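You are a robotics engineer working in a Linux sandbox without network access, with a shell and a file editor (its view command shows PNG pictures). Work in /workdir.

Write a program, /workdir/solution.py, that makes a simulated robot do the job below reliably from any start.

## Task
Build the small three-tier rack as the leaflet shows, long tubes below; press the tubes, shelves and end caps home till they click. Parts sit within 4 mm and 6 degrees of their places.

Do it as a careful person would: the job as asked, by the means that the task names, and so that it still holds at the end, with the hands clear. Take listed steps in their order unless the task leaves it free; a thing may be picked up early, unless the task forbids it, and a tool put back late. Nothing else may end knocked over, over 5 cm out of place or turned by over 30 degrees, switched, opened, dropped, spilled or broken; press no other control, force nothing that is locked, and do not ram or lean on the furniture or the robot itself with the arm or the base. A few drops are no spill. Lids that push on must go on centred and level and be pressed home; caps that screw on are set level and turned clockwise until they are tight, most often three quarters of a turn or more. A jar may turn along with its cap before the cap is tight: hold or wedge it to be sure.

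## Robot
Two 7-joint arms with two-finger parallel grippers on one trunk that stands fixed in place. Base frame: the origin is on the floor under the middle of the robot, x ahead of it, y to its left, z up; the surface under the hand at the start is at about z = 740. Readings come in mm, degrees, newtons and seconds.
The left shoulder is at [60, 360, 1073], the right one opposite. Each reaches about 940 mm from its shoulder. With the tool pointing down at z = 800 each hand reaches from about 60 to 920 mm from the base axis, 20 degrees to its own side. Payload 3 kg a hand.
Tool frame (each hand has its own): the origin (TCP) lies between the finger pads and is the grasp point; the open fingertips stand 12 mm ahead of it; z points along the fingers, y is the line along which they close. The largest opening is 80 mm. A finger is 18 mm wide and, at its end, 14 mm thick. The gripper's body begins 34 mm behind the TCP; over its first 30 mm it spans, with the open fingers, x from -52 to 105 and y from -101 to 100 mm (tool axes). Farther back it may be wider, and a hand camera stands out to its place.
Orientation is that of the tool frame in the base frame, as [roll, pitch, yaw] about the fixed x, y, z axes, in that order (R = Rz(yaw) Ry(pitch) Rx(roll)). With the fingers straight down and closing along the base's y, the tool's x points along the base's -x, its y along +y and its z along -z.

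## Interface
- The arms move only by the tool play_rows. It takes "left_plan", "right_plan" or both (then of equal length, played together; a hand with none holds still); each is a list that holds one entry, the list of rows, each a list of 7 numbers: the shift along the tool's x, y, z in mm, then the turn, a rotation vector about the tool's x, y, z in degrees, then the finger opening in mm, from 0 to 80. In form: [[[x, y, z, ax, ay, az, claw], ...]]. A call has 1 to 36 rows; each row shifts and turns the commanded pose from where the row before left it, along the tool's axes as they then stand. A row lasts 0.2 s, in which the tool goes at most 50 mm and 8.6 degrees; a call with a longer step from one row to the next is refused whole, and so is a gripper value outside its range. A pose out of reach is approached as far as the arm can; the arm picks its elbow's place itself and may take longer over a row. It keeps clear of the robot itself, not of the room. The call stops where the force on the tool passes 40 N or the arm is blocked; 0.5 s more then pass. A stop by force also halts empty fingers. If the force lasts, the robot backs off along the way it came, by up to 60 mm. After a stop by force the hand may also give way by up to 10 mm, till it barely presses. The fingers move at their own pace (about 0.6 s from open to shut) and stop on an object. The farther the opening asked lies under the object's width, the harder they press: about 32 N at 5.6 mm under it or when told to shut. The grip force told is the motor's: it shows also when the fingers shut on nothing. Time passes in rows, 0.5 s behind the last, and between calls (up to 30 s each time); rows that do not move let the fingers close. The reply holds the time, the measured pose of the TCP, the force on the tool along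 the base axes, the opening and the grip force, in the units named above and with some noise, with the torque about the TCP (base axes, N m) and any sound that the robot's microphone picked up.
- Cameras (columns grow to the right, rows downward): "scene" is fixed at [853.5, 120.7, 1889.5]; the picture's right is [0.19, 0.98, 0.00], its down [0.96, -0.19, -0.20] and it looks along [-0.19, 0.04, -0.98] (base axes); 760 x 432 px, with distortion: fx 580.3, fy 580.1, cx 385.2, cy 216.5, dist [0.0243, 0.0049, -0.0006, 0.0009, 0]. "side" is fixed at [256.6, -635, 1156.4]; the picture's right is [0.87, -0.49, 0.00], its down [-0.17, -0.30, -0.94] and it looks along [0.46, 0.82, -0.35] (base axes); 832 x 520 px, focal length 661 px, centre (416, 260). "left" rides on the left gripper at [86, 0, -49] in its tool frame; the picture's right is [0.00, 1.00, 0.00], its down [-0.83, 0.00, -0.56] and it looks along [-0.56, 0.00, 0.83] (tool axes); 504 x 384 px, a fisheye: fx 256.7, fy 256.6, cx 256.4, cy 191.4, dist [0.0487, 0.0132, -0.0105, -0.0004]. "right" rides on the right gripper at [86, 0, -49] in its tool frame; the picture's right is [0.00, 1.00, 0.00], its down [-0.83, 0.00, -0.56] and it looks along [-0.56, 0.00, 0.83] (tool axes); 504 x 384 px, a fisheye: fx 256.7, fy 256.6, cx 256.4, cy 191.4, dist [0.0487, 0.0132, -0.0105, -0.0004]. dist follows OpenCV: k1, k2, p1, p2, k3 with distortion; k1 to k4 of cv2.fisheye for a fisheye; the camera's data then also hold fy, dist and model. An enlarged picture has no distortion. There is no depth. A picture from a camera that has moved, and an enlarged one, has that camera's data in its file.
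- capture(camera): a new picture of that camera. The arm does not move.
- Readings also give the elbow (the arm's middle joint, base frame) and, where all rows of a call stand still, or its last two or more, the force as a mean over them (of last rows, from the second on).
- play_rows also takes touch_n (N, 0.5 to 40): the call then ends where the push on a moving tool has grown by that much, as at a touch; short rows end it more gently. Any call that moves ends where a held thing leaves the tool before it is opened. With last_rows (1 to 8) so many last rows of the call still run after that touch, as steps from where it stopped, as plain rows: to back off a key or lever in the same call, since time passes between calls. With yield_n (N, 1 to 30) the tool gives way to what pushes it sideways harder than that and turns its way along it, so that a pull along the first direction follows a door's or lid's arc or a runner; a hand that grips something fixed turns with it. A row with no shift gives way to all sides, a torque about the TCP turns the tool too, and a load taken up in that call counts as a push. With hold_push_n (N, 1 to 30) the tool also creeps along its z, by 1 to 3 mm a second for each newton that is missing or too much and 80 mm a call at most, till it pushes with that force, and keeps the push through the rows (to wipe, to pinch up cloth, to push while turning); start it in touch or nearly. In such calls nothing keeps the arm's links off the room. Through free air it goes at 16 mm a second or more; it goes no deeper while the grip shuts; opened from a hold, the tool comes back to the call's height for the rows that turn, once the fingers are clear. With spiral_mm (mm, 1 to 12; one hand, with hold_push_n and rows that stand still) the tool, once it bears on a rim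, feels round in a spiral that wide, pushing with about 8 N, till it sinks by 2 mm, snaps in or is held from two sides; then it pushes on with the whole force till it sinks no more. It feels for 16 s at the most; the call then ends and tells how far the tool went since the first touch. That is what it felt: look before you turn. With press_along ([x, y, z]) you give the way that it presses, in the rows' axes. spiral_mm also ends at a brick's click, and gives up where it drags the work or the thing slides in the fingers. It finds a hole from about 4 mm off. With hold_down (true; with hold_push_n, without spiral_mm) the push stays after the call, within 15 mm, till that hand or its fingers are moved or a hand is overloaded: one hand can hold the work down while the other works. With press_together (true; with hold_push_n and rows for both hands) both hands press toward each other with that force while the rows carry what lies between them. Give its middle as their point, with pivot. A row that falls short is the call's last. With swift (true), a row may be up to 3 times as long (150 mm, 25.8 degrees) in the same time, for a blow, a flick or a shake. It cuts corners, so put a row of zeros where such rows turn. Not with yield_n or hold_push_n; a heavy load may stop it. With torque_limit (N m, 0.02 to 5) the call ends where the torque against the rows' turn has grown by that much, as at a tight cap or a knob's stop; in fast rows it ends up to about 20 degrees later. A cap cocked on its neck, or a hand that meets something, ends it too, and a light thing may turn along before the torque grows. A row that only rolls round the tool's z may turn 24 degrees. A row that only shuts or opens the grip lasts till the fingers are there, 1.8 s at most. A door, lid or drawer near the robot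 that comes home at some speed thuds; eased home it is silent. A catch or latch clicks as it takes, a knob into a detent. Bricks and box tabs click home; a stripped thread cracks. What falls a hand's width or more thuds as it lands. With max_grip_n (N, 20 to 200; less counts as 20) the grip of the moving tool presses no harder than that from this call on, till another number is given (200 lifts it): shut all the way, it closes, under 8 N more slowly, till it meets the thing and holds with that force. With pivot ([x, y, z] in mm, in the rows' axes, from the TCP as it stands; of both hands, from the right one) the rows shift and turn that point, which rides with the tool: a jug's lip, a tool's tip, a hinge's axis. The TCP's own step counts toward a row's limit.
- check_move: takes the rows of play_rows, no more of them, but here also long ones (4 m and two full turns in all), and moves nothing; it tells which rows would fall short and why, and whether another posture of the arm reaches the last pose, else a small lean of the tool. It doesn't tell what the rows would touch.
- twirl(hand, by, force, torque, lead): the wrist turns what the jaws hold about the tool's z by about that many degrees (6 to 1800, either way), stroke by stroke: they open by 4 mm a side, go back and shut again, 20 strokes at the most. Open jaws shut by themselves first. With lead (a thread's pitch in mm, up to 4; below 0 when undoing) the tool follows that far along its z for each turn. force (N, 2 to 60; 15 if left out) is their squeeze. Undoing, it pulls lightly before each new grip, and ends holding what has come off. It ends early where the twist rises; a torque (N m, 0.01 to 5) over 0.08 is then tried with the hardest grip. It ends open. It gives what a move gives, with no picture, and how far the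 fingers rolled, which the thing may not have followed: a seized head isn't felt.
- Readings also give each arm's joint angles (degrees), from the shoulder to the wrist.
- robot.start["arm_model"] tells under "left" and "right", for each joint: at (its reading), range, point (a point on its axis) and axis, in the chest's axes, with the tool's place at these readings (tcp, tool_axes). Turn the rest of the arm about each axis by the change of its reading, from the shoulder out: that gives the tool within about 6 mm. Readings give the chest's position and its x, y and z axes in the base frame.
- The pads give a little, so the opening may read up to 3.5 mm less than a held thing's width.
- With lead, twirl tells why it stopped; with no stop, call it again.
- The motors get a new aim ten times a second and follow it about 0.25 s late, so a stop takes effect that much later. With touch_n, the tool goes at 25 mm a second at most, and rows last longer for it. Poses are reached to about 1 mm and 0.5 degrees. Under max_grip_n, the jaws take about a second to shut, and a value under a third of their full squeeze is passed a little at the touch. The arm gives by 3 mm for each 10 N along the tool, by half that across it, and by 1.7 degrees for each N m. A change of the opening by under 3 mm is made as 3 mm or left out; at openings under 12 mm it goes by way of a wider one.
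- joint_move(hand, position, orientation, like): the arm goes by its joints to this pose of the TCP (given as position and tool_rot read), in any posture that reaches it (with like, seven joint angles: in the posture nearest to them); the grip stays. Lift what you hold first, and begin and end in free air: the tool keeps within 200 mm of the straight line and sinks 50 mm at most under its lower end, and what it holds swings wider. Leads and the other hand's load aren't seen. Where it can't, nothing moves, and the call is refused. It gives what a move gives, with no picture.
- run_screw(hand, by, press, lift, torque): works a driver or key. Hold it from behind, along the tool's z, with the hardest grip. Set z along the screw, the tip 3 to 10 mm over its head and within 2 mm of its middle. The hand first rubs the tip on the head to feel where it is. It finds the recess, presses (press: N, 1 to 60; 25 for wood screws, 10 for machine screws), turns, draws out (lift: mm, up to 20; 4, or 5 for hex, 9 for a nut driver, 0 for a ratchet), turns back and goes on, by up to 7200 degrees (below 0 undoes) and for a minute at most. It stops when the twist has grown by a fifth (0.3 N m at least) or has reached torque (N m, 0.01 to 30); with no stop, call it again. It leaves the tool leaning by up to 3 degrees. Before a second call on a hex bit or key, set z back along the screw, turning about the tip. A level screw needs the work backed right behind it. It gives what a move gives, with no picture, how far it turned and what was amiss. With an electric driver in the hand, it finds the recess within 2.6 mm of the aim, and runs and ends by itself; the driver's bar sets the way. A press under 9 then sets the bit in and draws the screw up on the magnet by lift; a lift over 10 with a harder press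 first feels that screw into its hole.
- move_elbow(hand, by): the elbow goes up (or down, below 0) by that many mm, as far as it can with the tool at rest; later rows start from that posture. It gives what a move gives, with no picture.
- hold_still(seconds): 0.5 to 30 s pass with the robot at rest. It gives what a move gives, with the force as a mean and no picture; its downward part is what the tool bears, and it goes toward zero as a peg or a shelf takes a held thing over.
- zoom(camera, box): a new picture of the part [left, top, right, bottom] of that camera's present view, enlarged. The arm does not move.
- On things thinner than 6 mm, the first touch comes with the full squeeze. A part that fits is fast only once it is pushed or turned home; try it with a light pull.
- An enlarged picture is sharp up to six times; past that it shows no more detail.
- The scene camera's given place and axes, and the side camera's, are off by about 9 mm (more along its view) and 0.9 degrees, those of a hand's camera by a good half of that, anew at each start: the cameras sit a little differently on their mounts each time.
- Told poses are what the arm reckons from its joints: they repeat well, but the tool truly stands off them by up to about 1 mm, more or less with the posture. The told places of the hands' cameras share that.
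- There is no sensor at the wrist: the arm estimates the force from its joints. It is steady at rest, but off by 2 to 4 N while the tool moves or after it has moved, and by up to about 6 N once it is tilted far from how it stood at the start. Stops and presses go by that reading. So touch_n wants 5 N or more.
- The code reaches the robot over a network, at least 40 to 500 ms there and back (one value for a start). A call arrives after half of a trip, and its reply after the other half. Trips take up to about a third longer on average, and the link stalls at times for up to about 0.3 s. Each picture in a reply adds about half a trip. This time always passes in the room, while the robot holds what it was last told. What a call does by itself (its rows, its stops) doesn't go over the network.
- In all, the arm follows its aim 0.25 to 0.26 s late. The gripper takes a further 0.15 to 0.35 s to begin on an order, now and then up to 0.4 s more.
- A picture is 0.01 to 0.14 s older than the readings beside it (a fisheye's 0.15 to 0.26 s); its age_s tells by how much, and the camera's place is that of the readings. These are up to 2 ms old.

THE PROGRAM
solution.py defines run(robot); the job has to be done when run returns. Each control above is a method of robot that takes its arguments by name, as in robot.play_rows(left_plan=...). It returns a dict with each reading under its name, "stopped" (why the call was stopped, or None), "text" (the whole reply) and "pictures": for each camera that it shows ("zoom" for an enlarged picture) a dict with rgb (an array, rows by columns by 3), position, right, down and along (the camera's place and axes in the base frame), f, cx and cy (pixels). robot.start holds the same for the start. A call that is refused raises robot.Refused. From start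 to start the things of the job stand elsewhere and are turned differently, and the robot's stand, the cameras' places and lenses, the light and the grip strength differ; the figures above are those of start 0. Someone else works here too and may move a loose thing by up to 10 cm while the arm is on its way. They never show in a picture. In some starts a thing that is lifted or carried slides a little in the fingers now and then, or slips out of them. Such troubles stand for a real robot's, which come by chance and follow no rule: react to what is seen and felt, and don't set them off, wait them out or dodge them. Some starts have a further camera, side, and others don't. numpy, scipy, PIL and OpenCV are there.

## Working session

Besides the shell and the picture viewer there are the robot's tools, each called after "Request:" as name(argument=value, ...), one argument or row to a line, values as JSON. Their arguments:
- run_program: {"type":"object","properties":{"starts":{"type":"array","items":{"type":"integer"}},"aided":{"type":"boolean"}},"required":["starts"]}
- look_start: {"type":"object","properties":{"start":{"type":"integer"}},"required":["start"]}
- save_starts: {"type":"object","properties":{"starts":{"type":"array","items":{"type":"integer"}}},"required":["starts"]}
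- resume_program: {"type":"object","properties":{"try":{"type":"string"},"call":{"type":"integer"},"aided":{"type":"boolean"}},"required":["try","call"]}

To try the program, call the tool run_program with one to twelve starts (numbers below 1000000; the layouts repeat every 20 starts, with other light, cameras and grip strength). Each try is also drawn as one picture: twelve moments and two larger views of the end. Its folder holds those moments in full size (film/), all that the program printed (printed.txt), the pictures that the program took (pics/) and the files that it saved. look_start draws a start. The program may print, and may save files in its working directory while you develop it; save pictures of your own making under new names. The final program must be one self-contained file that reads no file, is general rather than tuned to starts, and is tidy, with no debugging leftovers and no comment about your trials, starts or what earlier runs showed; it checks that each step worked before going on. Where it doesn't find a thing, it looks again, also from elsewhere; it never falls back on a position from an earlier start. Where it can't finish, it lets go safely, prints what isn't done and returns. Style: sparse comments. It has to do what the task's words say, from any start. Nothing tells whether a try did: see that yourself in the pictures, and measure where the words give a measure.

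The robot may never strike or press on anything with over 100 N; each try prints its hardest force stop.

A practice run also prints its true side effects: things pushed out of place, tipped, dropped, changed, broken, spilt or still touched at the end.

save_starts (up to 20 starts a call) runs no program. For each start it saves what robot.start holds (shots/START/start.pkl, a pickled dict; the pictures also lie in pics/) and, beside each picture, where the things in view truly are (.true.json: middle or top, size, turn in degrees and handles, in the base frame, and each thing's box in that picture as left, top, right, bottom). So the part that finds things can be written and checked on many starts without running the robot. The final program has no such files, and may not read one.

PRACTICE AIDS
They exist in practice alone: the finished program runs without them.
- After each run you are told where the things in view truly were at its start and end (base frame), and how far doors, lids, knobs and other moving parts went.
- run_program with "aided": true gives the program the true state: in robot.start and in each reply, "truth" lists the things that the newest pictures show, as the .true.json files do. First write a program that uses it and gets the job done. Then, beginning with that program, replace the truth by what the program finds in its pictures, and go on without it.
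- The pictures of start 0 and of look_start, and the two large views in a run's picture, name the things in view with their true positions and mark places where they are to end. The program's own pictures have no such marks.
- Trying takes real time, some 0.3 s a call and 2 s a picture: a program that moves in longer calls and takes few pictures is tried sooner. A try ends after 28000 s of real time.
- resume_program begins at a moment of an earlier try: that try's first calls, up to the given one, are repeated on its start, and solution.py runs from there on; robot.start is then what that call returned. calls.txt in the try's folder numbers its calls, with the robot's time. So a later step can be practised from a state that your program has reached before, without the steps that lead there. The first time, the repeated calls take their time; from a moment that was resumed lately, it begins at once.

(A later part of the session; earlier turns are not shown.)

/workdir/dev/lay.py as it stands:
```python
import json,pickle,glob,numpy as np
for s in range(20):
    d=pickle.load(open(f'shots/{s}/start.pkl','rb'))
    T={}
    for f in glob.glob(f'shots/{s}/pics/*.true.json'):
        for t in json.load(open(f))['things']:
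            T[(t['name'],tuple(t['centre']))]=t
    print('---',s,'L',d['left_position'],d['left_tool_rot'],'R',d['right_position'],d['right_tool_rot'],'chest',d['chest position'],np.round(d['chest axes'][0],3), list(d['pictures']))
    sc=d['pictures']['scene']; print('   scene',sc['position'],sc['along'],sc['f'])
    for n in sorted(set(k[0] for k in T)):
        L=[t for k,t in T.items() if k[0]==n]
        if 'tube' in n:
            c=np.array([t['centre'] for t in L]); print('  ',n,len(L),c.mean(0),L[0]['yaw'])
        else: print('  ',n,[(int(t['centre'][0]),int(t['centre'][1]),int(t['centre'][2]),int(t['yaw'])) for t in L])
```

```bash
cd /workdir; cat dev/vis.py; cat dev/x1.py
```

```text
import numpy as np, cv2
from scipy.spatial.transform import Rotation
np.set_printoptions(precision=2, suppress=True, linewidth=160)

def rot(v): return Rotation.from_rotvec(v, degrees=True).as_matrix()
def rotvec(R): return Rotation.from_matrix(R).as_rotvec(degrees=True)
def frame(p=(0,0,0), R=None):
    T=np.eye(4); T[:3,3]=p
    if R is not None: T[:3,:3]=R
    return T
def flat(x,y,z,yaw): return frame((x,y,z),rot([0,0,yaw]))
def twist(d): return frame(d[:3],rot(d[3:]))
inv=np.linalg.inv
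def apply(T,X): return np.asarray(X,float)@T[:3,:3].T+T[:3,3]
def unit(v): return v/np.maximum(np.linalg.norm(v,axis=-1,keepdims=True),1e-9)

class Round:
    def __init__(s,T,h,r0,r1=None,rims=(0,1),bore=None):
        s.T,s.h,s.r0,s.r1,s.rims,s.bore=T,h,r0,r0 if r1 is None else r1,rims,bore
    def edges(s,eye,step):
        P,D=[],[]
        rings=[((0,s.r0),(s.h,s.r1))[k] for k in s.rims]
        for z,r in rings+([(s.h,s.bore)] if s.bore else []):
            a=np.linspace(0,2*np.pi,int(2*np.pi*r/step*1.5)+6,endpoint=False)
            P.append(np.c_[r*np.cos(a),r*np.sin(a),a*0+z]); D.append(np.c_[-np.sin(a),np.cos(a),a*0])
        e=apply(inv(s.T),eye)
        c=(s.r0+(s.r1-s.r0)*e[2]/s.h)/max(np.hypot(e[0],e[1]),1e-6)
        if abs(c)<1:
            t=(np.arange(int(s.h/step)+1)+.5)/(int(s.h/step)+1)
            for a in np.arctan2(e[1],e[0])+np.arccos(c)*np.array([-1,1]):
                u=np.array([np.cos(a),np.sin(a),0]); d=(s.r1-s.r0)*u+[0,0,s.h]
                P.append(s.r0*u+t[:,None]*d); D.append(np.tile(unit(d),(len(t),1)))
        if not P: return np.zeros((0,3)),np.zeros((0,3))
        return apply(s.T,np.vstack(P)),np.vstack(D)@s.T[:3,:3].T
    def hides(s,P,eye,grow):
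        Ti=inv(s.T); P=apply(Ti,P); d=apply(Ti,eye)-P
        dz=np.where(abs(d[:,2])<1e-9,1e-9,d[:,2])
        a,b=(-grow-P[:,2])/dz,(s.h+grow-P[:,2])/dz
        lo,hi=np.maximum(np.minimum(a,b),0),np.minimum(np.maximum(a,b),1)
        near=-(P[:,:2]*d[:,:2]).sum(1)/np.maximum((d[:,:2]**2).sum(1),1e-9)
        hit=np.zeros(len(P),bool)
        for t in (lo,hi,np.clip(near,lo,hi)):
            Q=P+t[:,None]*d
            hit|=np.hypot(Q[:,0],Q[:,1])<s.r0+(s.r1-s.r0)*Q[:,2]/s.h+grow
        return hit&(lo<hi)

class Box:
    def __init__(s,lo,hi,axes=(0,1,2)):
        s.lo,s.hi,s.axes=np.minimum(lo,hi).astype(float),np.maximum(lo,hi).astype(float),axes
    def edges(s,eye,step):
        P,D=[np.zeros((0,3))],[np.zeros((0,3))]
        for k in s.axes:
            n=int((s.hi[k]-s.lo[k])/step/2)+1
            for a in (s.lo,s.hi):
                for b in (s.lo,s.hi):
                    Q=np.zeros((n,3)); Q[:,k]=s.lo[k]+(np.arange(n)+.5)/n*(s.hi[k]-s.lo[k])
                    Q[:,k-1]=a[k-1]; Q[:,k-2]=b[k-2]
                    P.append(Q); D.append(np.tile(np.eye(3)[k],(n,1)))
        return np.vstack(P),np.vstack(D)
    def hides(s,P,eye,grow):
        d=eye-P; d=np.where(abs(d)<1e-9,1e-9,d)
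        a,b=(s.lo-grow-P)/d,(s.hi+grow-P)/d
        return np.maximum(np.minimum(a,b).max(1),0)<np.minimum(np.maximum(a,b).min(1),1)

def hidden(model,T,P,eye,grow):
    Ti=inv(T); P,eye=apply(Ti,P),apply(Ti,eye)
    hit=np.zeros(len(P),bool)
    for b in model: hit|=b.hides(P,eye,grow)
    return hit

class View:
    def __init__(s,pic,T=None):
        s.pic=pic; s.rgb=pic['rgb']
        if T is None:
            T=frame(pic['position'],Rotation.from_matrix(np.c_[pic['right'],pic['down'],pic['along']]).as_matrix())
        s.T=s.told=T; s.blockers=[]
        s.img=cv2.GaussianBlur(s.rgb.astype(np.float32),(0,0),0.9)
    @property
    def eye(s): return s.T[:3,3]
    def project(s,X,T=None):
        T=s.T if T is None else T
        X=(np.asarray(X,float)-T[:3,3])@T[:3,:3]; p=s.pic
        if p.get('model')=='fisheye':
            r=np.maximum(np.hypot(X[...,0],X[...,1]),1e-9); t=np.arctan2(r,X[...,2]); k=p['dist']; q=np.minimum(t,1.35)**2
            g=t*(1+q*(k[0]+q*(k[1]+q*(k[2]+q*k[3]))))/r
        else: g=1/np.maximum(X[...,2],1e-6)
        return np.stack([p['cx']+p['f']*X[...,0]*g,p['cy']+p.get('fy',p['f'])*X[...,1]*g],-1)
    def inside(s,uv,m=3):
        h,w=s.rgb.shape[:2]
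        return (uv[...,0]>m)&(uv[...,0]<w-1-m)&(uv[...,1]>m)&(uv[...,1]<h-1-m)
    def sample(s,img,uv):
        uv=uv.astype(np.float32)
        return cv2.remap(img,uv[...,0],uv[...,1],cv2.INTER_LINEAR,borderMode=cv2.BORDER_REPLICATE)
    def outline(s,model,T,step=2.0):
        eye=apply(inv(T),s.eye)
        P,D=map(np.vstack,zip(*[b.edges(eye,step) for b in model]))
        keep=s.inside(s.project(apply(T,P))); P,D=P[keep],D[keep]
        X=apply(T,P); keep=~hidden(model,T,X,s.eye,-0.12)
        for m,Tm in s.blockers: keep&=~hidden(m,Tm,X,s.eye,1.0)
        return P[keep],D[keep]
    def normals(s,X,D):
        uv=s.project(X); t=unit(s.project(X+.2*D)-uv)
        return uv,t[:,::-1]*[1,-1]
    def seek(s,uv,n,reach):
        o=np.arange(-reach-1,reach+1.01,.5); t=n[:,::-1]*[1,-1]
        prof=sum(s.sample(s.img,uv[:,None]+o[:,None]*n[:,None]+k*t[:,None]) for k in(-1.2,0,1.2))/3
        g=np.linalg.norm(prof[:,2:]-prof[:,:-2],axis=2); o=o[1:-1]
        a,b,c=g[:,:-2],g[:,1:-1],g[:,2:]
        merit=np.where((b>=a)&(b>c),b/(b+8)*np.exp(-.5*(o[1:-1]/reach)**2),0)
        j=merit.argmax(1); i=np.arange(len(j)); a,b,c=a[i,j],b[i,j],c[i,j]
        off=o[1:-1][j]+.25*(a-c)/np.minimum(a-2*b+c,-1e-6)
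        w=np.where(merit[i,j]>0,b**2/(b**2+16),0)
        return np.where(w>0,off,0),w

def draw(v,model,T,z=2,im=None):
    P,D=v.outline(model,T); uv=v.project(apply(T,P))
    if im is None: im=cv2.resize(v.rgb[:,:,::-1],None,fx=z,fy=z,interpolation=cv2.INTER_CUBIC)
    for u in (uv+.5)*z-.5: cv2.circle(im,(int(u[0]*16),int(u[1]*16)),16,(0,0,255),-1,cv2.LINE_AA,4)
    return im
import pickle,time
from scipy.optimize import least_squares
ALONGX=rot([0,90,0])
SHELF=([Round(frame((i*105,j*52,0)),38,9,bore=6.5) for i in(-1,1) for j in(-1,1)]
    +[Box((i*105-4,-52,7),(i*105+4,52,31.5),axes=()) for i in(-1,1)]
    +[Box((-82.8,-52,23),(82.8,52,24),axes=(1,))]
    +[Round(frame((-105,j*52,19),ALONGX),210,4,rims=()) for j in(-1,1)]
    +[Round(frame((-82.8,j*52,19),ALONGX),165.6,4.8,rims=()) for j in(-1,1)])
def tube(L): return [Round(frame((0,0,1)),L-2,5,rims=()),Round(frame((0,0,L-1)),1,5,4,rims=(1,)),Round(frame(),1,4,5,rims=(0,))]
PANEL=[Round(frame((0,j*52,0)),52,9,bore=7) for j in(-1,1)]+[Box((-1.5,-44,0),(1.5,44,52),axes=(1,))]
CAP=[Round(frame(),14,12),Round(frame((0,0,14)),6,12,6.5,rims=(1,))]
CAM=np.array([86,0,-49.4])
def down(yaw,tilt=0.): return rot([0,0,yaw])@rot([0,-tilt,0])@np.diag([-1.,1,-1])
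def yaw_of(R): return np.degrees(np.arctan2(-R[0,1],R[1,1]))
def wrap(a): return (a+180)%360-180
def fingers(w): return [Box((-11,s*w/2,-11),(11,s*(w/2+15),13)) for s in(-1,1)]+[Box((-12,s*(w/2+3),-40),(12,s*(w/2+30),-9)) for s in(-1,1)]+[Box((-35,-101,-100),(35,101,-34))]
class Arm:
    def __init__(s,r,side):
        s.r,s.side=r,side; s.last=r.start; s.delta=np.zeros(3); s.E=np.eye(4); s.aim=s.pose(); s.claw=80 if s.get('grasp_force')<5 else max(0,s.get('grip_width')-6); s.n=0
        s.pic=None
    def get(s,k): return s.last[s.side+'_'+k]
    def pose(s): return frame(np.array(s.get('position'))+s.delta,Rotation.from_euler('xyz',s.get('tool_rot'),degrees=True).as_matrix())
    def show(s,tag=''):
        l=s.last; T=s.pose(); print(tag,'t',l['time_s'],T[:3,3],'err',T[:3,3]-s.aim[:3,3],rotvec(T[:3,:3]@s.aim[:3,:3].T),'F',s.get('force'),'T',s.get('wrist_torque'),'w',s.get('grip_width'),s.get('grasp_force'),(l['stopped'] or '')[:48],{k:v for k,v in l.items() if not k.startswith(('left','right','chest','stopped')) and k not in('text','pictures','time_s','stopped','truth')} or '')
    def play(s,poses,**k):
        for i in range(0,len(poses),36):
            rows=[]
            for T in poses[i:i+36]:
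                d=inv(s.aim)@T; rows.append([*map(float,d[:3,3]),*map(float,rotvec(d[:3,:3])),float(s.claw)]); s.aim=T
            s.last=s.r.play_rows(**{s.side+'_plan':[rows]},**k)
            if s.last['stopped']: s.show('STOP'); s.aim=s.pose(); return False
        if np.linalg.norm(s.get('force'))<4.5:
            d=inv(s.aim)@s.pose(); s.aim=s.aim@twist(np.r_[d[:3,3]*.3,rotvec(d[:3,:3])*.2])
        return True
    def line(s,T,step=45):
        A=s.aim; sg=1 if s.side=='left' else -1
        dy=wrap(yaw_of(T[:3,:3])-yaw_of(A[:3,:3]))
        head=lambda T:np.degrees(np.arctan2(T[1,3]-360*sg,T[0,3]-60))
        q=s.get('joint angles')[6]+sg*(dy-head(T)+head(A))
        if q>119+16: dy-=360*sg
        if q<-209-16: dy+=360*sg
        w=rotvec(A[:3,:3].T@rot([0,0,-dy])@T[:3,:3]); d=T[:3,3]-A[:3,3]
        n=int(max(1,np.ceil(np.linalg.norm(d)/step),np.ceil((abs(dy)+np.linalg.norm(w))/8.4)))
        return [frame(A[:3,3]+d*t,rot([0,0,dy*t])@A[:3,:3]@rot(w*t)) for t in np.arange(1,n+1)/n]
    def go(s,T,step=45,wait=0,**k): return s.play(s.line(T,step)+[T]*wait,**k)
    def up(s,dz,**k): return s.go(frame((0,0,dz))@s.aim,**k)
    def grip(s,w,**k): s.claw=w; return s.play([s.aim],**k)
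    def look(s,X=None,name=None,margin=8):
        T=s.pose(); 
        if X is None: r=s.r.capture(camera=s.side)
        else:
            RC=Rotation.from_matrix(np.c_[[0,1,0],[-.8269,0,-.5624],[-.5624,0,.8269]]).as_matrix()
            v=View(FISH,T@frame(CAM,RC)@s.E); uv=v.project(X); lo=np.maximum(uv.min(0)-margin,0); hi=np.minimum(uv.max(0)+margin,[504,384])
            r=s.r.zoom(camera=s.side,box=[float(a) for a in(*lo,*hi)])
        s.truth=r.get('truth')
        v=View(list(r['pictures'].values())[0]); v.T=v.told@s.E
        d=v.told[:3,3]-T[:3,:3]@CAM-T[:3,3]
        if np.linalg.norm(d)<2.5: s.delta=s.delta+d; s.aim=frame(d)@s.aim
        v.tool=s.pose(); v.blockers=[(fingers(s.get('grip_width')),v.tool)]
        if name: cv2.imwrite(name+'.png',v.rgb[:,:,::-1]); pickle.dump((v.pic,v.T,v.tool,s.get('grip_width')),open(name+'.pkl','wb'))
        return v
FISH=dict(rgb=np.zeros((384,504,3),np.uint8),f=256.7,fy=256.6,cx=256.4,cy=191.4,dist=[0.0487,0.0132,-0.0105,-0.0004],model='fisheye')
def search(v,model,T,span,step,dzs=(0,),yaws=(0,)):
    P,D=v.outline(model,T); X=apply(T,P); uv,n=v.normals(X,D@T[:3,:3].T)
    px=np.linalg.norm(v.project(X+step*v.T[:3,0])-uv,axis=1).mean()
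    img=cv2.GaussianBlur(v.img,(0,0),max(px*.4,.3)); gx,gy=cv2.Sobel(img,-1,1,0)/8,cv2.Sobel(img,-1,0,1)/8
    a=np.arange(-span,span+.01,step); best=(-1,)
    for dz in dzs:
      for y in yaws:
        G=np.array([(i,j,dz) for i in a for j in a]); Ty=T@flat(0,0,0,y)
        u=v.project(apply(Ty,P)[None]+G[:,None])
        g=np.linalg.norm(v.sample(gx,u)*n[:,:1]+v.sample(gy,u)*n[:,1:],axis=2); sc=(g/(g+5)).mean(1)
        if sc.max()>best[0]: best=sc.max(),frame(G[sc.argmax()])@Ty
    return best[1]
def fit(views,model,T0,sig,reaches=(6,4,3,2,2),start=None):
    T=T0 if start is None else start; sig=np.array(sig,float); d=inv(T0)@T; x=np.r_[d[:3,3],rotvec(d[:3,:3])]
    for reach in reaches:
        obs=[]
        for v in views:
            P,D=v.outline(model,T); uv,n=v.normals(apply(T,P),D@T[:3,:3].T); off,w=v.seek(uv,n,reach); obs.append((v,P,uv+off[:,None]*n,n,np.sqrt(w)))
        f=lambda x:np.concatenate([((v.project(apply(T0@twist(x),P))-t)*n).sum(1)*w for v,P,t,n,w in obs])
        for it in range(3):
            r=f(x); J=np.array([(f(x+e*1e-3)-r)/1e-3 for e in np.eye(6)]).T; W=1/(1+(r/max(reach/4,.4))**2)/4
            x=x-np.linalg.solve(J.T@(J*W[:,None])+np.diag(sig**-2),J.T@(W*r)+x/sig**2)
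        T=T0@twist(x)
    w=np.concatenate([o[4] for o in obs])**2
    return T,float((w*(abs(r)<.8)).mean())
def corners(T,lo,hi): return apply(T,[(x,y,z) for x in(lo[0],hi[0]) for y in(lo[1],hi[1]) for z in(lo[2],hi[2])])
def calibrate(a,B):
    V=[]
    for yaw,tilt,back,hz in [(0,15,90,190),(70,0,110,200),(-70,0,110,200),(0,35,120,150)]:
        R=down(yaw,tilt); C=B[:3,3]+rot([0,0,yaw])@[-back,0,hz+30]
        a.go(frame(C-R@CAM,R),wait=1); v=a.look(corners(B,(-114,-61,0),(114,61,38)),f'cal{a.side}{len(V)}',12)
        if not V:
            T=search(v,SHELF,B,12,2,(-6,-3,0,3,6),(-1,0,1)); T,q=fit([v],SHELF,T,[9]*3+[1]*3,(8,6,4,3,2)); a.E=inv(v.told)@B@inv(T)@v.T; v.T=v.told@a.E
        T=search(v,SHELF,B,6,1,(-2,0,2)); T,q=fit([v],SHELF,T,[9]*3+[1]*3); print('cal',q,(inv(B)@T)[:3,3])
        P,D=v.outline(SHELF,T); uv,n=v.normals(apply(T,P),D@T[:3,:3].T); off,w=v.seek(uv,n,2); V.append((v,P,uv+off[:,None]*n,n,np.sqrt(w)))
        f=lambda x:np.concatenate([((v.project(apply(B@twist(x[6:]),P),v.told@twist(x[:6]))-t)*n).sum(1)*w for v,P,t,n,w in V]+[3*x/[4,4,4,.4,.4,.4,9,9,2,.1,.1,3]])
        r=least_squares(f,np.r_[a.E[:3,3],rotvec(a.E[:3,:3]),np.zeros(6)],loss='soft_l1',f_scale=1); a.E=twist(r.x[:6]); B1=B@twist(r.x[6:])
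        print('  ',r.x,np.median(abs(r.fun)))
    return B1
def truth(robot,name): return [flat(*t['centre'][:2],740,t['yaw']) for t in robot.start['truth'] if t['name']==name]
def ov(name,v,*mt):
    im=None
    for m,T in mt: im=draw(v,m,T,1.5,im)
    cv2.imwrite(name+'.png',im)

def allt(a): print('   TRUTH',[(t['name'][:9],t['centre'],t['yaw'],t['tilt'],t['foot_top_z']) for t in a.truth if abs(t['centre'][0]-BASE[0])<130 and abs(t['centre'][1]-BASE[1])<130])
BASE=[526,177]
def side(robot,X,w,name,cam='side'):
    p=robot.start['pictures'].get(cam) or SIDE; u,v=View(p).project(X); r=robot.zoom(camera=cam,box=[float(a) for a in(u-w/2,v-w*.31,u+w/2,v+w*.31)]); cv2.imwrite(name+'.png',r['pictures']['zoom']['rgb'][:,:,::-1]); pickle.dump(r,open(name+'.pkl','wb')); return r
def put_tube(a,T,L,B,S,yaw,k,mode,tilt=0,yaw0=0):
    T=frame(T[:3,3]+[0,0,5]); top=T[:3,3]+[0,0,L]; R=down(yaw0,tilt); safe=max(S[2]+L+10,900+L)
    a.claw=30; a.go(frame((*top[:2],safe),R)); a.go(frame(top+[0,0,30],R),wait=1)
    v=a.look(corners(T,(-12,-12,20),(12,12,L)),f't{k}a'); v.blockers.append(([Box((-100,-100,-5),(100,100,22))],T))
    T=search(v,tube(L),T,3,.5); T,q=fit([v],tube(L),T,[2,2,.3,1,1,.01]); print('tube',T[:3,3],T[:3,2],q)
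    a.go(frame(apply(T,[0,0,L-15]),R),step=15); a.grip(0); H=inv(a.pose())@T
    a.up(safe-a.aim[2,3],step=30); S=np.array(S)
    R=down(yaw,tilt); a.go(frame((*S[:2],safe),R)); a.go(frame(S+[0,0,L-15+10],R),wait=1)
    v=a.look(corners(frame(S),(-15,-15,-38),(15,15,L-15)),f't{k}b'); 
    T2,q=fit([v],tube(L),v.tool@H,[1,1,2,1,1,.01]); H2=inv(v.tool)@T2; print('held',H[:3,3],H2[:3,3],H2[:3,2],q)
    v.blockers.append((tube(L),T2)); B2=search(v,SHELF,B,4,1); B2,q=fit([v],SHELF,B2,[2,2,.2,.01,.01,.2]); S2=apply(B2@inv(B),S); print('socket',S,S2,q)
    a.go(frame(S2+[0,0,3]-T2[:3,3])@v.tool); a.show('above'); a.up(-14,step=5)
    a.up(-18,step=1.5,touch_n=19)
    a.show(f'{k} depth {S2[2]-(a.pose()@H2)[2,3]:.1f}'); 
    a.grip(30); a.aim=a.pose(); a.up(safe-a.aim[2,3])
    return B2
def put_panel(a,P,B,end,ztop,k,probe):
    y=wrap(yaw_of(P)+90); y=y if abs(y)<=90 else wrap(y+180); R=down(y); a.claw=30; safe=max(ztop+70,950)
    a.go(frame((*P[:2,3],safe),R)); a.go(frame(apply(P,[0,0,52+70]),R),wait=1); v=a.look(corners(P,(-12,-64,0),(12,64,52)),f'p{k}a')
    P=search(v,PANEL,P,3,1); P,q=fit([v],PANEL,P,[2,2,.3,.1,.1,1]); print('panel',P[:3,3],yaw_of(P),q); ov(f'p{k}a_o',v,(PANEL,P))
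    R=down(y+wrap(2*(yaw_of(P)+90-y))/2); a.go(frame(apply(P,[0,0,46]),R),step=20); a.grip(0); a.show('grip'); H=inv(a.pose())@P
    a.up(safe-a.aim[2,3],step=30)
    G=B@flat(end*105,0,ztop-B[2,3]+8,0); 
    if abs(wrap(yaw_of((G@inv(H))[:3,:3])-20))>90: G=G@flat(0,0,0,180)
    T=G@inv(H); a.go(frame((0,0,safe-T[2,3]))@T); a.go(T,wait=1); a.look(None,f'p{k}f')
    v=a.look(corners(G,(-12,-64,-40),(12,64,52)),f'p{k}b'); P2,q=fit([v],PANEL,v.tool@H,[1,1,1,1,1,1]); H2=inv(v.tool)@P2; d=inv(H)@H2; print('held',d[:3,3],rotvec(d[:3,:3]),q); ov(f'p{k}b_o',v,(PANEL,P2))
    a.go(frame((0,0,-5))@G@inv(H2)); a.show('above'); side(a.r,a.aim[:3,3],300,f'p{k}s')
    for i in range(probe):
        ok=a.up(-60,step=4,touch_n=6); a.show(f'bottom {(a.pose()@H2)[2,3]:.1f}')
        if not ok: break
    side(a.r,a.aim[:3,3],300,f'p{k}t')
    a.grip(30); a.show('open'); a.up(safe-a.aim[2,3]); a.show('up'); a.look(None,f'p{k}c'); allt(a)
```

```bash
cd /workdir; cat dev/e5.py; cat dev/st15.py; cat dev/e6.py; python3 dev/lay.py
```

```text
def run(robot):
    L,a=Arm(robot,'left'),Arm(robot,'right')
    B=calibrate(L,truth(robot,'black rack shelf')[0]); print(B[:3,3],yaw_of(B))
    L.go(frame((450,520,1100),down(0)))
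    B=calibrate(a,truth(robot,'black rack shelf')[0]); print(B[:3,3],yaw_of(B))
    for k,T in enumerate(truth(robot,'long rack tube')):
        B=put_tube(a,T,125,B,apply(B,[(105,-52,38),(105,52,38),(-105,-52,38),(-105,52,38)][k]),[50,215,30,30][k],k,1,[25,-20,0,0][k],[0,190,0,0][k])
    a.go(frame(B[:3,3]+[-30,-30,230],down(30)),wait=1); v=a.look(corners(B,(-114,-61,0),(114,61,150)),'base'); B=search(v,SHELF,B,4,1); B,q=fit([v],SHELF,B,[2,2,.2,.01,.01,.5]); print(B[:3,3],yaw_of(B),q); allt(a)
    Ps=truth(robot,'stiff side panel')
    put_panel(a,Ps[3],B,1,889,0,2)
    put_panel(a,Ps[1],B,-1,889,1,2)
    a.go(frame((400,-200,1050),down(0))); a.look(); 
    print('STATE',dict(EL=L.E.tolist(),ER=a.E.tolist(),B=B.tolist(),dL=L.delta.tolist(),dR=a.delta.tolist()))
STATE={'EL': [[0.9999529592507421, -0.0044747068061694525, 0.008605596125914373, 1.3686425820244341], [0.004415738194486329, 0.9999667258146829, 0.006859192347530647, 0.9335338717811955], [-0.008636002656396437, -0.006820869626483792, 0.9999394457644208, -5.416205290743969], [0.0, 0.0, 0.0, 1.0]], 'ER': [[0.9999730889049687, 0.0011267896336924971, 0.007249262788506697, -1.505605666422771], [-0.00117170878815766, 0.999980123624781, 0.006195115324467254, 2.2271595397642043], [-0.007242138107712312, -0.006203442632046985, 0.999954533333961, -5.287125224628127], [0.0, 0.0, 0.0, 1.0]], 'B': [[-0.1607551078923722, -0.9869937924636786, 0.0010241702381055186, 524.622784471989], [0.9869937425377338, -0.1607538004690173, 0.0012521286374866725, 172.32268214404277], [-0.0010712039344626281, 0.0012121356905178265, 0.9999986916237431, 739.8425553336667], [0.0, 0.0, 0.0, 1.0]], 'dL': [-0.6188500476408194, 0.44481266159536403, -0.13853746168626913], 'dR': [0.47028131184407584, -1.4374110642653477, 0.6005722234398263]}
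SIDE=dict(rgb=np.zeros((520,832,3),np.uint8), position=[222.0, -694.9, 1153.0],right=[0.9074, -0.4203, 0.0],down=[-0.1408, -0.304, -0.9422],along=[0.396, 0.8549, -0.3351],f=687.2,cx=416.0,cy=260.0,age_s=0.071 )
def run(robot):
    L,a=Arm(robot,'left'),Arm(robot,'right')
    L.E=np.array(STATE['EL']); a.E=np.array(STATE['ER']); B=np.array(STATE['B'])
    L.go(frame(B[:3,3]+[-30,0,250],down(0)),wait=1); v=L.look(corners(B,(-114,-61,0),(114,61,150)),'base')
    RACK=SHELF+[Round(frame((i*105,j*52,90)),58,5,rims=()) for i in(-1,1) for j in(-1,1)]+[Round(frame((i*105,j*52,148)),1,5,4,rims=(1,)) for i in(-1,1) for j in(-1,1)]+[Round(frame((i*105,j*52,38)),52,9,rims=(1,)) for i in(-1,1) for j in(-1,1)]+[Box((i*105-1.5,-44,38),(i*105+1.5,44,90),axes=(1,)) for i in(-1,1)]
    B=search(v,RACK,B,4,1); B,q=fit([v],RACK,B,[2,2,.5,.05,.05,.5]); print(B[:3,3],yaw_of(B),q); ov('base_o',v,(RACK,B))
    S=flat(724,464,739.5,89); L.claw=13
    L.go(frame((700,500,980),down(0,10))); L.go(frame((690,500,900),down(0,10)),wait=1); v=L.look(corners(S,(-114,-61,0),(114,61,38)),'sa')
    S=search(v,SHELF,S,4,1); S,q=fit([v],SHELF,S,[2,2,.3,.1,.1,1]); print(S[:3,3],yaw_of(S),q)
    T=frame(apply(S,[105,0,24]),down(yaw_of(S)-90)); L.go(frame((0,0,40))@T); L.go(T,step=5,touch_n=6); L.show('at'); L.grip(0); L.show('grip'); H=inv(L.pose())@S
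    L.up(30,step=8,wait=3); L.show('lift'); L.up(200,step=30,wait=1); L.look(None,'sf')
    def held(name):
        v=L.look(corners(L.pose()@H,(-20,-61,0),(114,61,38)),name); T,q=fit([v],SHELF,v.tool@H@flat(105,0,24,0)@flat(-105,0,-24,0),[1,1,1,1,2,1],(8,6,4,3,2,2)); d=inv(v.tool@H@flat(105,0,24,0))@T@flat(105,0,24,0); print('held',d[:3,3],rotvec(d[:3,:3]),q); ov(name+'_o',v,(SHELF,T)); return inv(v.tool)@T
    H2=held('sb')
    G=B@frame((0,0,149+8)); L.go(frame((0,0,40))@G@inv(H2)); L.go(G@inv(H2),wait=2); L.show('hover'); H2=held('sc'); L.look(None,'sd'); L.go(G@inv(H2),wait=1)
    R=down(70,10); a.go(frame(apply(G,[-105,0,0])+[-40,-110,70],R),wait=1); a.look(None,'sr'); v=a.look(corners(G,(-114,-61,-60),(114,61,38)),'se')
    Bl=inv(B)@L.pose()@H2; print('left thinks',Bl[:3,3],rotvec(Bl[:3,:3]))
    T=search(v,SHELF,L.pose()@H2,4,1,(-4,-2,0,2)); T,q=fit([v],SHELF,T,[2,2,2,1,1,1]); v.blockers.append((SHELF,T)); B2=search(v,RACK,B,4,1); B2,q2=fit([v],RACK,B2,[2,2,.5,.05,.05,.5]); d=inv(B2)@T; print('right thinks',d[:3,3],rotvec(d[:3,:3]),q,q2); ov('se_o',v,(RACK,B2))
    side(robot,G[:3,3],260,'ss')
    L.up(-5); 
    for i in range(14):
        L.up(-2); L.show(f'depth {B[2,3]+149-(L.pose()@H2)[2,3]:.1f}')
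        if L.get('force')[2]>18: break
    side(robot,G[:3,3],260,'st'); L.grip(13); L.show('open'); L.up(40); L.look(None,'sg'); allt(L); side(robot,G[:3,3],260,'su')
    L.grip(0)
    for e in(-1,1):
        X=apply(B,[e*105,0,149-14+32+12]); R=down(yaw_of(B)-90); L.go(frame(X+[0,0,40],R)); L.go(frame(X+[0,0,8],R))
        for i in range(16):
            L.up(-2); L.show(f'press {e} {L.pose()[2,3]-X[2]:.1f}')
            if L.get('force')[2]>34 or L.last['stopped']: break
        L.go(frame(X+[0,0,40],R)); L.look(None,f'sh{e}'); allt(L)
    print('B',B.tolist())
--- 0 L [603.2, 299.7, 1099.9] [180.0, 0.0, -179.9] R [561.8, -245.5, 1035.6] [-180.0, 0.0, -179.9] chest [-0.0, -0.2, 1073.0] [1. 0. 0.] ['scene', 'right', 'left', 'side']
   scene [ 853.5  120.7 1889.5] [-0.1945  0.0377 -0.9802] 580.3
   black rack shelf [(721, 151, 759, -2)]
   blue rack shelf [(792, 553, 759, -85)]
   end cap [(553, 343, 750, 179)]
   long rack tube 4 [838.   -58.25 807.  ] -85.0
   red rack shelf [(577, 608, 759, 128)]
   short rack tube 4 [790. -62. 790.] -85.0
   stiff side panel [(493, -151, 766, -4), (591, -214, 766, -118), (682, -13, 766, -25), (645, -143, 766, 96)]
--- 1 L [526.6, 213.1, 1092.6] [180.0, 0.0, 179.9] R [580.4, -274.2, 1095.8] [-180.0, 0.0, 180.0] chest [0.1, 0.1, 1072.9] [1. 0. 0.] ['scene', 'right', 'left', 'side']
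   scene [ 407.8  203.9 1819.8] [ 0.2722 -0.1871 -0.9439] 480.8
   black rack shelf [(806, 126, 759, -89)]
   blue rack shelf [(835, 408, 759, -91)]
   end cap [(710, 155, 750, 119)]
   long rack tube 4 [ 844. -131.  807.] -95.0
   red rack shelf [(632, 321, 759, 93)]
   short rack tube 4 [ 797. -127.  790.] -95.0
   stiff side panel [(674, 13, 766, -12), (661, -174, 766, 100), (670, -294, 766, -179), (548, -213, 766, -3)]
--- 2 L [641.3, 271.9, 1044.4] [-180.0, -0.1, 180.0] R [492.8, -177.4, 1004.4] [-180.0, 0.0, -180.0] chest [0.1, -0.0, 1073.2] [1. 0. 0.] ['scene', 'right', 'left', 'side']
   scene [ 278.2   67.  1822.8] [ 0.2667  0.0234 -0.9635] 527.9
   black rack shelf [(681, 141, 759, 106)]
   blue rack shelf [(657, 468, 759, 32)]
   end cap [(470, 327, 750, 82)]
   long rack tube 4 [ 711.25 -109.75  807.  ] -77.0
   red rack shelf [(442, 539, 759, -96)]
   short rack tube 4 [ 664.5 -120.5  790. ] -77.0
   stiff side panel [(505, -25, 766, 72), (591, -80, 766, -179), (452, -177, 766, 2), (516, -174, 766, -161)]
--- 3 L [474.5, 266.3, 995.5] [-180.0, 0.0, -180.0] R [560.9, -207.5, 1094.7] [179.9, 0.1, -180.0] chest [-0.1, 0.1, 1072.9] [1. 0. 0.] ['scene', 'right', 'left', 'side']
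   scene [ 456.1  141.7 1857.6] [ 0.1113 -0.0117 -0.9937] 435.1
   black rack shelf [(725, 191, 759, -93)]
   blue rack shelf [(855, 524, 759, -1)]
   end cap [(746, 401, 750, -19)]
   long rack tube 4 [ 831.25 -128.    807.  ] -93.0
   red rack shelf [(594, 523, 759, -113)]
   short rack tube 4 [ 783.25 -126.    790.  ] -93.0
   stiff side panel [(667, -4, 766, 79), (547, -167, 766, -95), (550, -246, 766, -112), (504, -55, 766, 128)]
--- 4 L [396.7, 348.2, 1032.4] [180.0, 0.0, 180.0] R [433.5, -551.8, 1083.6] [180.0, 0.0, -180.0] chest [0.1, 0.2, 1073.1] [1. 0. 0.] ['scene', 'right', 'left', 'side']
   scene [ 355.9 -218.6 1975. ] [ 0.2394  0.3054 -0.9216] 580.3
   black rack shelf [(638, 318, 759, 40)]
   blue rack shelf [(765, 582, 759, -132)]
   end cap [(440, 443, 750, -111)]
   long rack tube 4 [729.    16.25 807.  ] -97.0
   red rack shelf [(537, 613, 759, 90)]
   short rack tube 4 [681.    22.25 790.  ] -97.0
   stiff side panel [(435, 267, 766, 176), (527, -38, 766, 108), (763, -127, 766, 78), (508, 92, 766, 131)]
--- 5 L [560.2, 156.7, 1054.9] [179.8, 0.0, 179.9] R [521.6, -307.7, 1029.0] [180.0, 0.0, -179.9] chest [0.0, 0.0, 1073.0] [1. 0. 0.] ['scene', 'right', 'left', 'side']
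   scene [ 367.1  177.4 1867.8] [ 0.2146 -0.1407 -0.9665] 395.2
   black rack shelf [(634, 154, 759, 96)]
   blue rack shelf [(726, 443, 759, 68)]
   end cap [(474, 343, 750, 68)]
   long rack tube 4 [ 774.5 -192.   807. ] -91.0
   red rack shelf [(540, 511, 759, -89)]
   short rack tube 4 [ 726.5 -192.   790. ] -91.0
   stiff side panel [(563, -101, 766, 99), (576, -207, 766, 99), (545, -317, 766, -118), (530, -254, 766, -90)]
--- 6 L [586.3, 334.7, 1011.7] [179.9, -0.1, 179.9] R [596.2, -168.7, 1086.5] [180.0, 0.0, -180.0] chest [0.2, 0.1, 1072.9] [1. 0. 0.] ['scene', 'right', 'left', 'side']
   scene [ 269.3   58.8 2144.4] [ 0.212   0.0827 -0.9738] 523.9
   black rack shelf [(740, 322, 759, -80)]
   blue rack shelf [(747, 606, 759, 169)]
   end cap [(507, 262, 750, -94)]
   long rack tube 4 [789. -48. 807.] -90.0
   red rack shelf [(541, 536, 759, -91)]
   short rack tube 4 [741. -48. 790.] -90.0
   stiff side panel [(564, 40, 766, 158), (579, -170, 766, 78), (679, 43, 766, 170), (478, -76, 766, 1)]
--- 7 L [642.6, 172.4, 1040.8] [-180.0, 0.0, -179.9] R [617.5, -313.8, 1101.8] [180.0, 0.0, -179.9] chest [-0.0, 0.1, 1073.0] [1. 0. 0.] ['scene', 'right', 'left', 'side']
   scene [  97.9   49.9 1841.5] [ 0.4194 -0.0092 -0.9078] 580.3
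   black rack shelf [(607, 149, 759, -90)]
   blue rack shelf [(582, 404, 759, -13)]
   end cap [(416, 272, 750, -6)]
   long rack tube 4 [ 649.  -175.5  807. ] -102.0
   red rack shelf [(376, 475, 759, 89)]
   short rack tube 4 [ 602.  -165.5  790. ] -102.0
   stiff side panel [(428, -15, 766, 95), (483, -170, 766, 64), (517, -314, 766, -86), (377, -297, 766, 120)]
--- 8 L [559.3, 269.2, 1099.7] [-180.0, 0.0, -179.9] R [498.9, -279.6, 1020.5] [180.0, 0.0, -180.0] chest [0.1, 0.1, 1073.1] [1. 0. 0.] ['scene', 'right', 'left', 'side']
   scene [ 487.2  -96.5 1836.7] [ 0.1708  0.0993 -0.9803] 375.2
   black rack shelf [(760, 138, 759, -97)]
   blue rack shelf [(763, 460, 759, -112)]
   end cap [(545, 311, 750, 164)]
   long rack tube 4 [ 845.  -163.5  807. ] -82.0
   red rack shelf [(543, 474, 759, -86)]
   short rack tube 4 [ 797.5 -170.   790. ] -82.0
   stiff side panel [(504, -229, 766, -13), (633, -305, 766, 109), (682, -61, 766, 179), (518, -84, 766, -176)]
--- 9 L [473.3, 292.8, 1056.7] [179.9, -0.1, 180.0] R [667.9, -187.5, 1091.5] [-180.0, 0.0, -180.0] chest [0.0, 0.1, 1073.0] [1. 0. 0.] ['scene', 'right', 'left', 'side']
   scene [ 592.7  131.1 1866.7] [ 0.0362 -0.0168 -0.9992] 461.2
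   black rack shelf [(718, 189, 759, 59)]
   blue rack shelf [(886, 532, 759, 179)]
   end cap [(707, 408, 750, -3)]
   long rack tube 4 [ 804.5 -102.   807. ] -113.0
   red rack shelf [(541, 520, 759, 85)]
   short rack tube 4 [760.25 -83.5  790.  ] -113.0
   stiff side panel [(667, -140, 766, 179), (527, -12, 766, -84), (530, -222, 766, -76), (556, -141, 766, -116)]
--- 10 L [628.5, 301.1, 1025.6] [-180.0, 0.0, -180.0] R [646.1, -241.0, 1004.4] [-180.0, 0.0, -179.9] chest [-0.1, -0.1, 1072.8] [1. 0. 0.] ['scene', 'right', 'left', 'side']
   scene [ 310.7  106.7 1796.9] [ 2.623e-01 -4.000e-04 -9.650e-01] 476.1
   black rack shelf [(703, 200, 759, 102)]
   blue rack shelf [(770, 510, 759, -94)]
   end cap [(580, 218, 750, -136)]
   long rack tube 4 [ 767.25 -118.    807.  ] -103.0
   red rack shelf [(545, 500, 759, -97)]
   short rack tube 4 [ 720.25 -107.25  790.  ] -103.0
   stiff side panel [(523, -32, 766, -108), (591, -98, 766, -94), (530, 38, 766, 77), (530, -157, 766, 94)]
--- 11 L [516.6, 233.2, 1053.2] [179.9, 0.1, 179.5] R [554.6, -172.3, 1079.6] [180.0, 0.0, -179.9] chest [0.0, -0.1, 1073.2] [1. 0. 0.] ['scene', 'right', 'left', 'side']
   scene [ 393.7   45.5 1799.6] [ 0.1133  0.0476 -0.9924] 386.7
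   black rack shelf [(610, 182, 759, -90)]
   blue rack shelf [(696, 442, 759, -82)]
   end cap [(440, 259, 750, -54)]
   long rack tube 4 [ 587. -133.  807.] -92.0
   red rack shelf [(535, 475, 759, 94)]
   short rack tube 4 [ 539. -131.  790.] -92.0
   stiff side panel [(728, 117, 766, 23), (746, -53, 766, -13), (434, -167, 766, 55), (434, -52, 766, 79)]
--- 12 L [490.1, 335.6, 1035.5] [-180.0, 0.0, -180.0] R [556.9, -15.0, 1087.3] [180.0, 0.0, -180.0] chest [0.1, -0.1, 1073.0] [1. 0. 0.] ['scene', 'right', 'left', 'side']
   scene [ 842.8  298.  1823.9] [-0.2817 -0.0241 -0.9592] 580.3
   black rack shelf [(627, 321, 759, 92)]
   blue rack shelf [(683, 610, 759, -107)]
   end cap [(432, 414, 750, -169)]
   long rack tube 4 [750.25  45.   807.  ] -93.0
   red rack shelf [(475, 580, 759, -103)]
   short rack tube 4 [702.5  47.  790. ] -93.0
   stiff side panel [(674, -145, 766, 94), (442, -122, 766, -80), (582, -49, 766, 21), (594, 121, 766, -175)]
--- 13 L [596.9, 161.2, 1047.6] [179.9, -0.1, 179.9] R [490.8, -184.1, 1060.3] [180.0, 0.0, -179.9] chest [-0.0, -0.1, 1072.8] [1. 0. 0.] ['scene', 'right', 'left', 'side']
   scene [ 333.6  195.4 1871.5] [ 0.13   -0.1422 -0.9813] 357.0
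   black rack shelf [(666, 203, 759, -100)]
   blue rack shelf [(735, 476, 759, 161)]
   end cap [(532, 171, 750, -34)]
   long rack tube 4 [ 709.75 -154.    807.  ] -88.0
   red rack shelf [(456, 476, 759, -102)]
   short rack tube 4 [ 661.75 -156.    790.  ] -88.0
   stiff side panel [(519, 10, 766, 179), (420, -131, 766, 153), (533, -92, 766, 85), (432, -279, 766, 65)]
--- 14 L [466.4, 286.9, 1044.2] [-180.0, 0.0, -180.0] R [511.6, -137.1, 1096.9] [180.0, 0.0, 180.0] chest [-0.1, 0.1, 1073.0] [1. 0. 0.] ['scene', 'right', 'left', 'side']
   scene [ 216.3   86.6 1810. ] [ 0.2754  0.0954 -0.9566] 431.6
   black rack shelf [(690, 271, 759, 86)]
   blue rack shelf [(652, 539, 759, -72)]
   end cap [(362, 300, 750, 141)]
   long rack tube 4 [747. -27. 807.] -93.0
   red rack shelf [(454, 509, 759, -96)]
   short rack tube 4 [699. -25. 790.] -93.0
   stiff side panel [(428, 31, 766, -31), (583, -6, 766, -153), (479, -139, 766, 86), (499, -219, 766, -118)]
--- 15 L [613.2, 275.9, 1024.0] [-180.0, 0.0, -180.0] R [540.1, -265.7, 1065.3] [-180.0, 0.0, -180.0] chest [0.0, -0.1, 1073.1] [1. 0. 0.] ['scene', 'right', 'left', 'side']
   scene [ 169.2  125.  1781.8] [ 0.3734 -0.0832 -0.9239] 574.9
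   black rack shelf [(526, 177, 759, 100)]
   blue rack shelf [(724, 464, 759, 89)]
   end cap [(394, 270, 750, -19)]
   long rack tube 4 [ 683.5 -210.5  807. ] -111.0
   red rack shelf [(428, 462, 759, -92)]
   short rack tube 4 [ 638.75 -193.25  790.  ] -111.0
   stiff side panel [(329, -155, 766, -180), (407, -20, 766, 126), (448, -144, 766, 114), (511, -23, 766, -6)]
--- 16 L [617.6, 196.7, 1072.4] [179.8, 0.0, 180.0] R [495.7, -241.9, 1031.4] [180.0, 0.0, 180.0] chest [0.1, -0.2, 1073.1] [1. 0. 0.] ['scene', 'right', 'left', 'side']
   scene [ 428.1   29.9 1891.8] [ 0.0963  0.0295 -0.9949] 580.3
   black rack shelf [(666, 103, 759, -90)]
   blue rack shelf [(634, 424, 759, -85)]
   end cap [(476, 221, 750, 141)]
   long rack tube 4 [ 668.75 -205.    807.  ] -89.0
   red rack shelf [(462, 429, 759, -98)]
   short rack tube 4 [ 620.75 -206.    790.  ] -89.0
   stiff side panel [(513, -69, 766, 122), (814, -277, 766, 177), (510, -328, 766, -73), (530, 70, 766, -120)]
--- 17 L [592.2, 291.9, 1095.5] [-180.0, 0.0, 180.0] R [592.7, -249.1, 1088.7] [180.0, 0.0, 180.0] chest [-0.0, -0.1, 1073.2] [1. 0. 0.] ['scene', 'right', 'left', 'side']
   scene [ 365.8   60.4 1850.6] [ 0.1384  0.0172 -0.9902] 412.7
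   black rack shelf [(723, 158, 759, 177)]
   blue rack shelf [(758, 501, 759, 14)]
   end cap [(652, 341, 750, -13)]
   long rack tube 4 [ 728.5 -154.5  807. ] -79.0
   red rack shelf [(517, 443, 759, -75)]
   short rack tube 4 [ 681.25 -163.5   790.  ] -79.0
   stiff side panel [(653, 30, 766, -111), (605, -303, 766, -95), (535, -132, 766, -178), (477, -228, 766, 172)]
--- 18 L [621.2, 207.6, 1097.9] [180.0, 0.0, -179.9] R [476.1, -221.7, 1061.9] [-180.0, -0.1, -179.8] chest [0.1, -0.1, 1073.2] [1. 0. 0.] ['scene', 'right', 'left', 'side']
   scene [ 293.2  124.1 2173.6] [ 0.2873  0.0043 -0.9578] 580.3
   black rack shelf [(689, 132, 759, -91)]
   blue rack shelf [(791, 414, 759, -111)]
   end cap [(492, 280, 750, 13)]
   long rack tube 4 [ 806.25 -156.25  807.  ] -70.0
   red rack shelf [(591, 430, 759, -87)]
   short rack tube 4 [ 761.25 -172.5   790.  ] -70.0
   stiff side panel [(593, -170, 766, 6), (566, -76, 766, 95), (460, -129, 766, -5), (532, -268, 766, -13)]
--- 19 L [662.7, 218.2, 1082.6] [-180.0, 0.0, 180.0] R [519.0, -213.7, 1092.9] [-180.0, -0.1, 180.0] chest [0.0, 0.1, 1072.9] [1. 0. 0.] ['scene', 'right', 'left', 'side']
   scene [ 820.9 -161.2 1784.8] [-0.1203  0.241  -0.963 ] 462.8
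   black rack shelf [(716, 186, 759, -6)]
   blue rack shelf [(786, 463, 759, 103)]
   end cap [(525, 230, 750, 10)]
   long rack tube 4 [ 816.5 -162.5  807. ] -101.0
   red rack shelf [(613, 437, 759, -85)]
   short rack tube 4 [ 769.5 -153.5  790. ] -101.0
   stiff side panel [(584, -64, 766, 61), (709, 53, 766, 77), (544, -148, 766, -111), (628, -274, 766, 83)]
```

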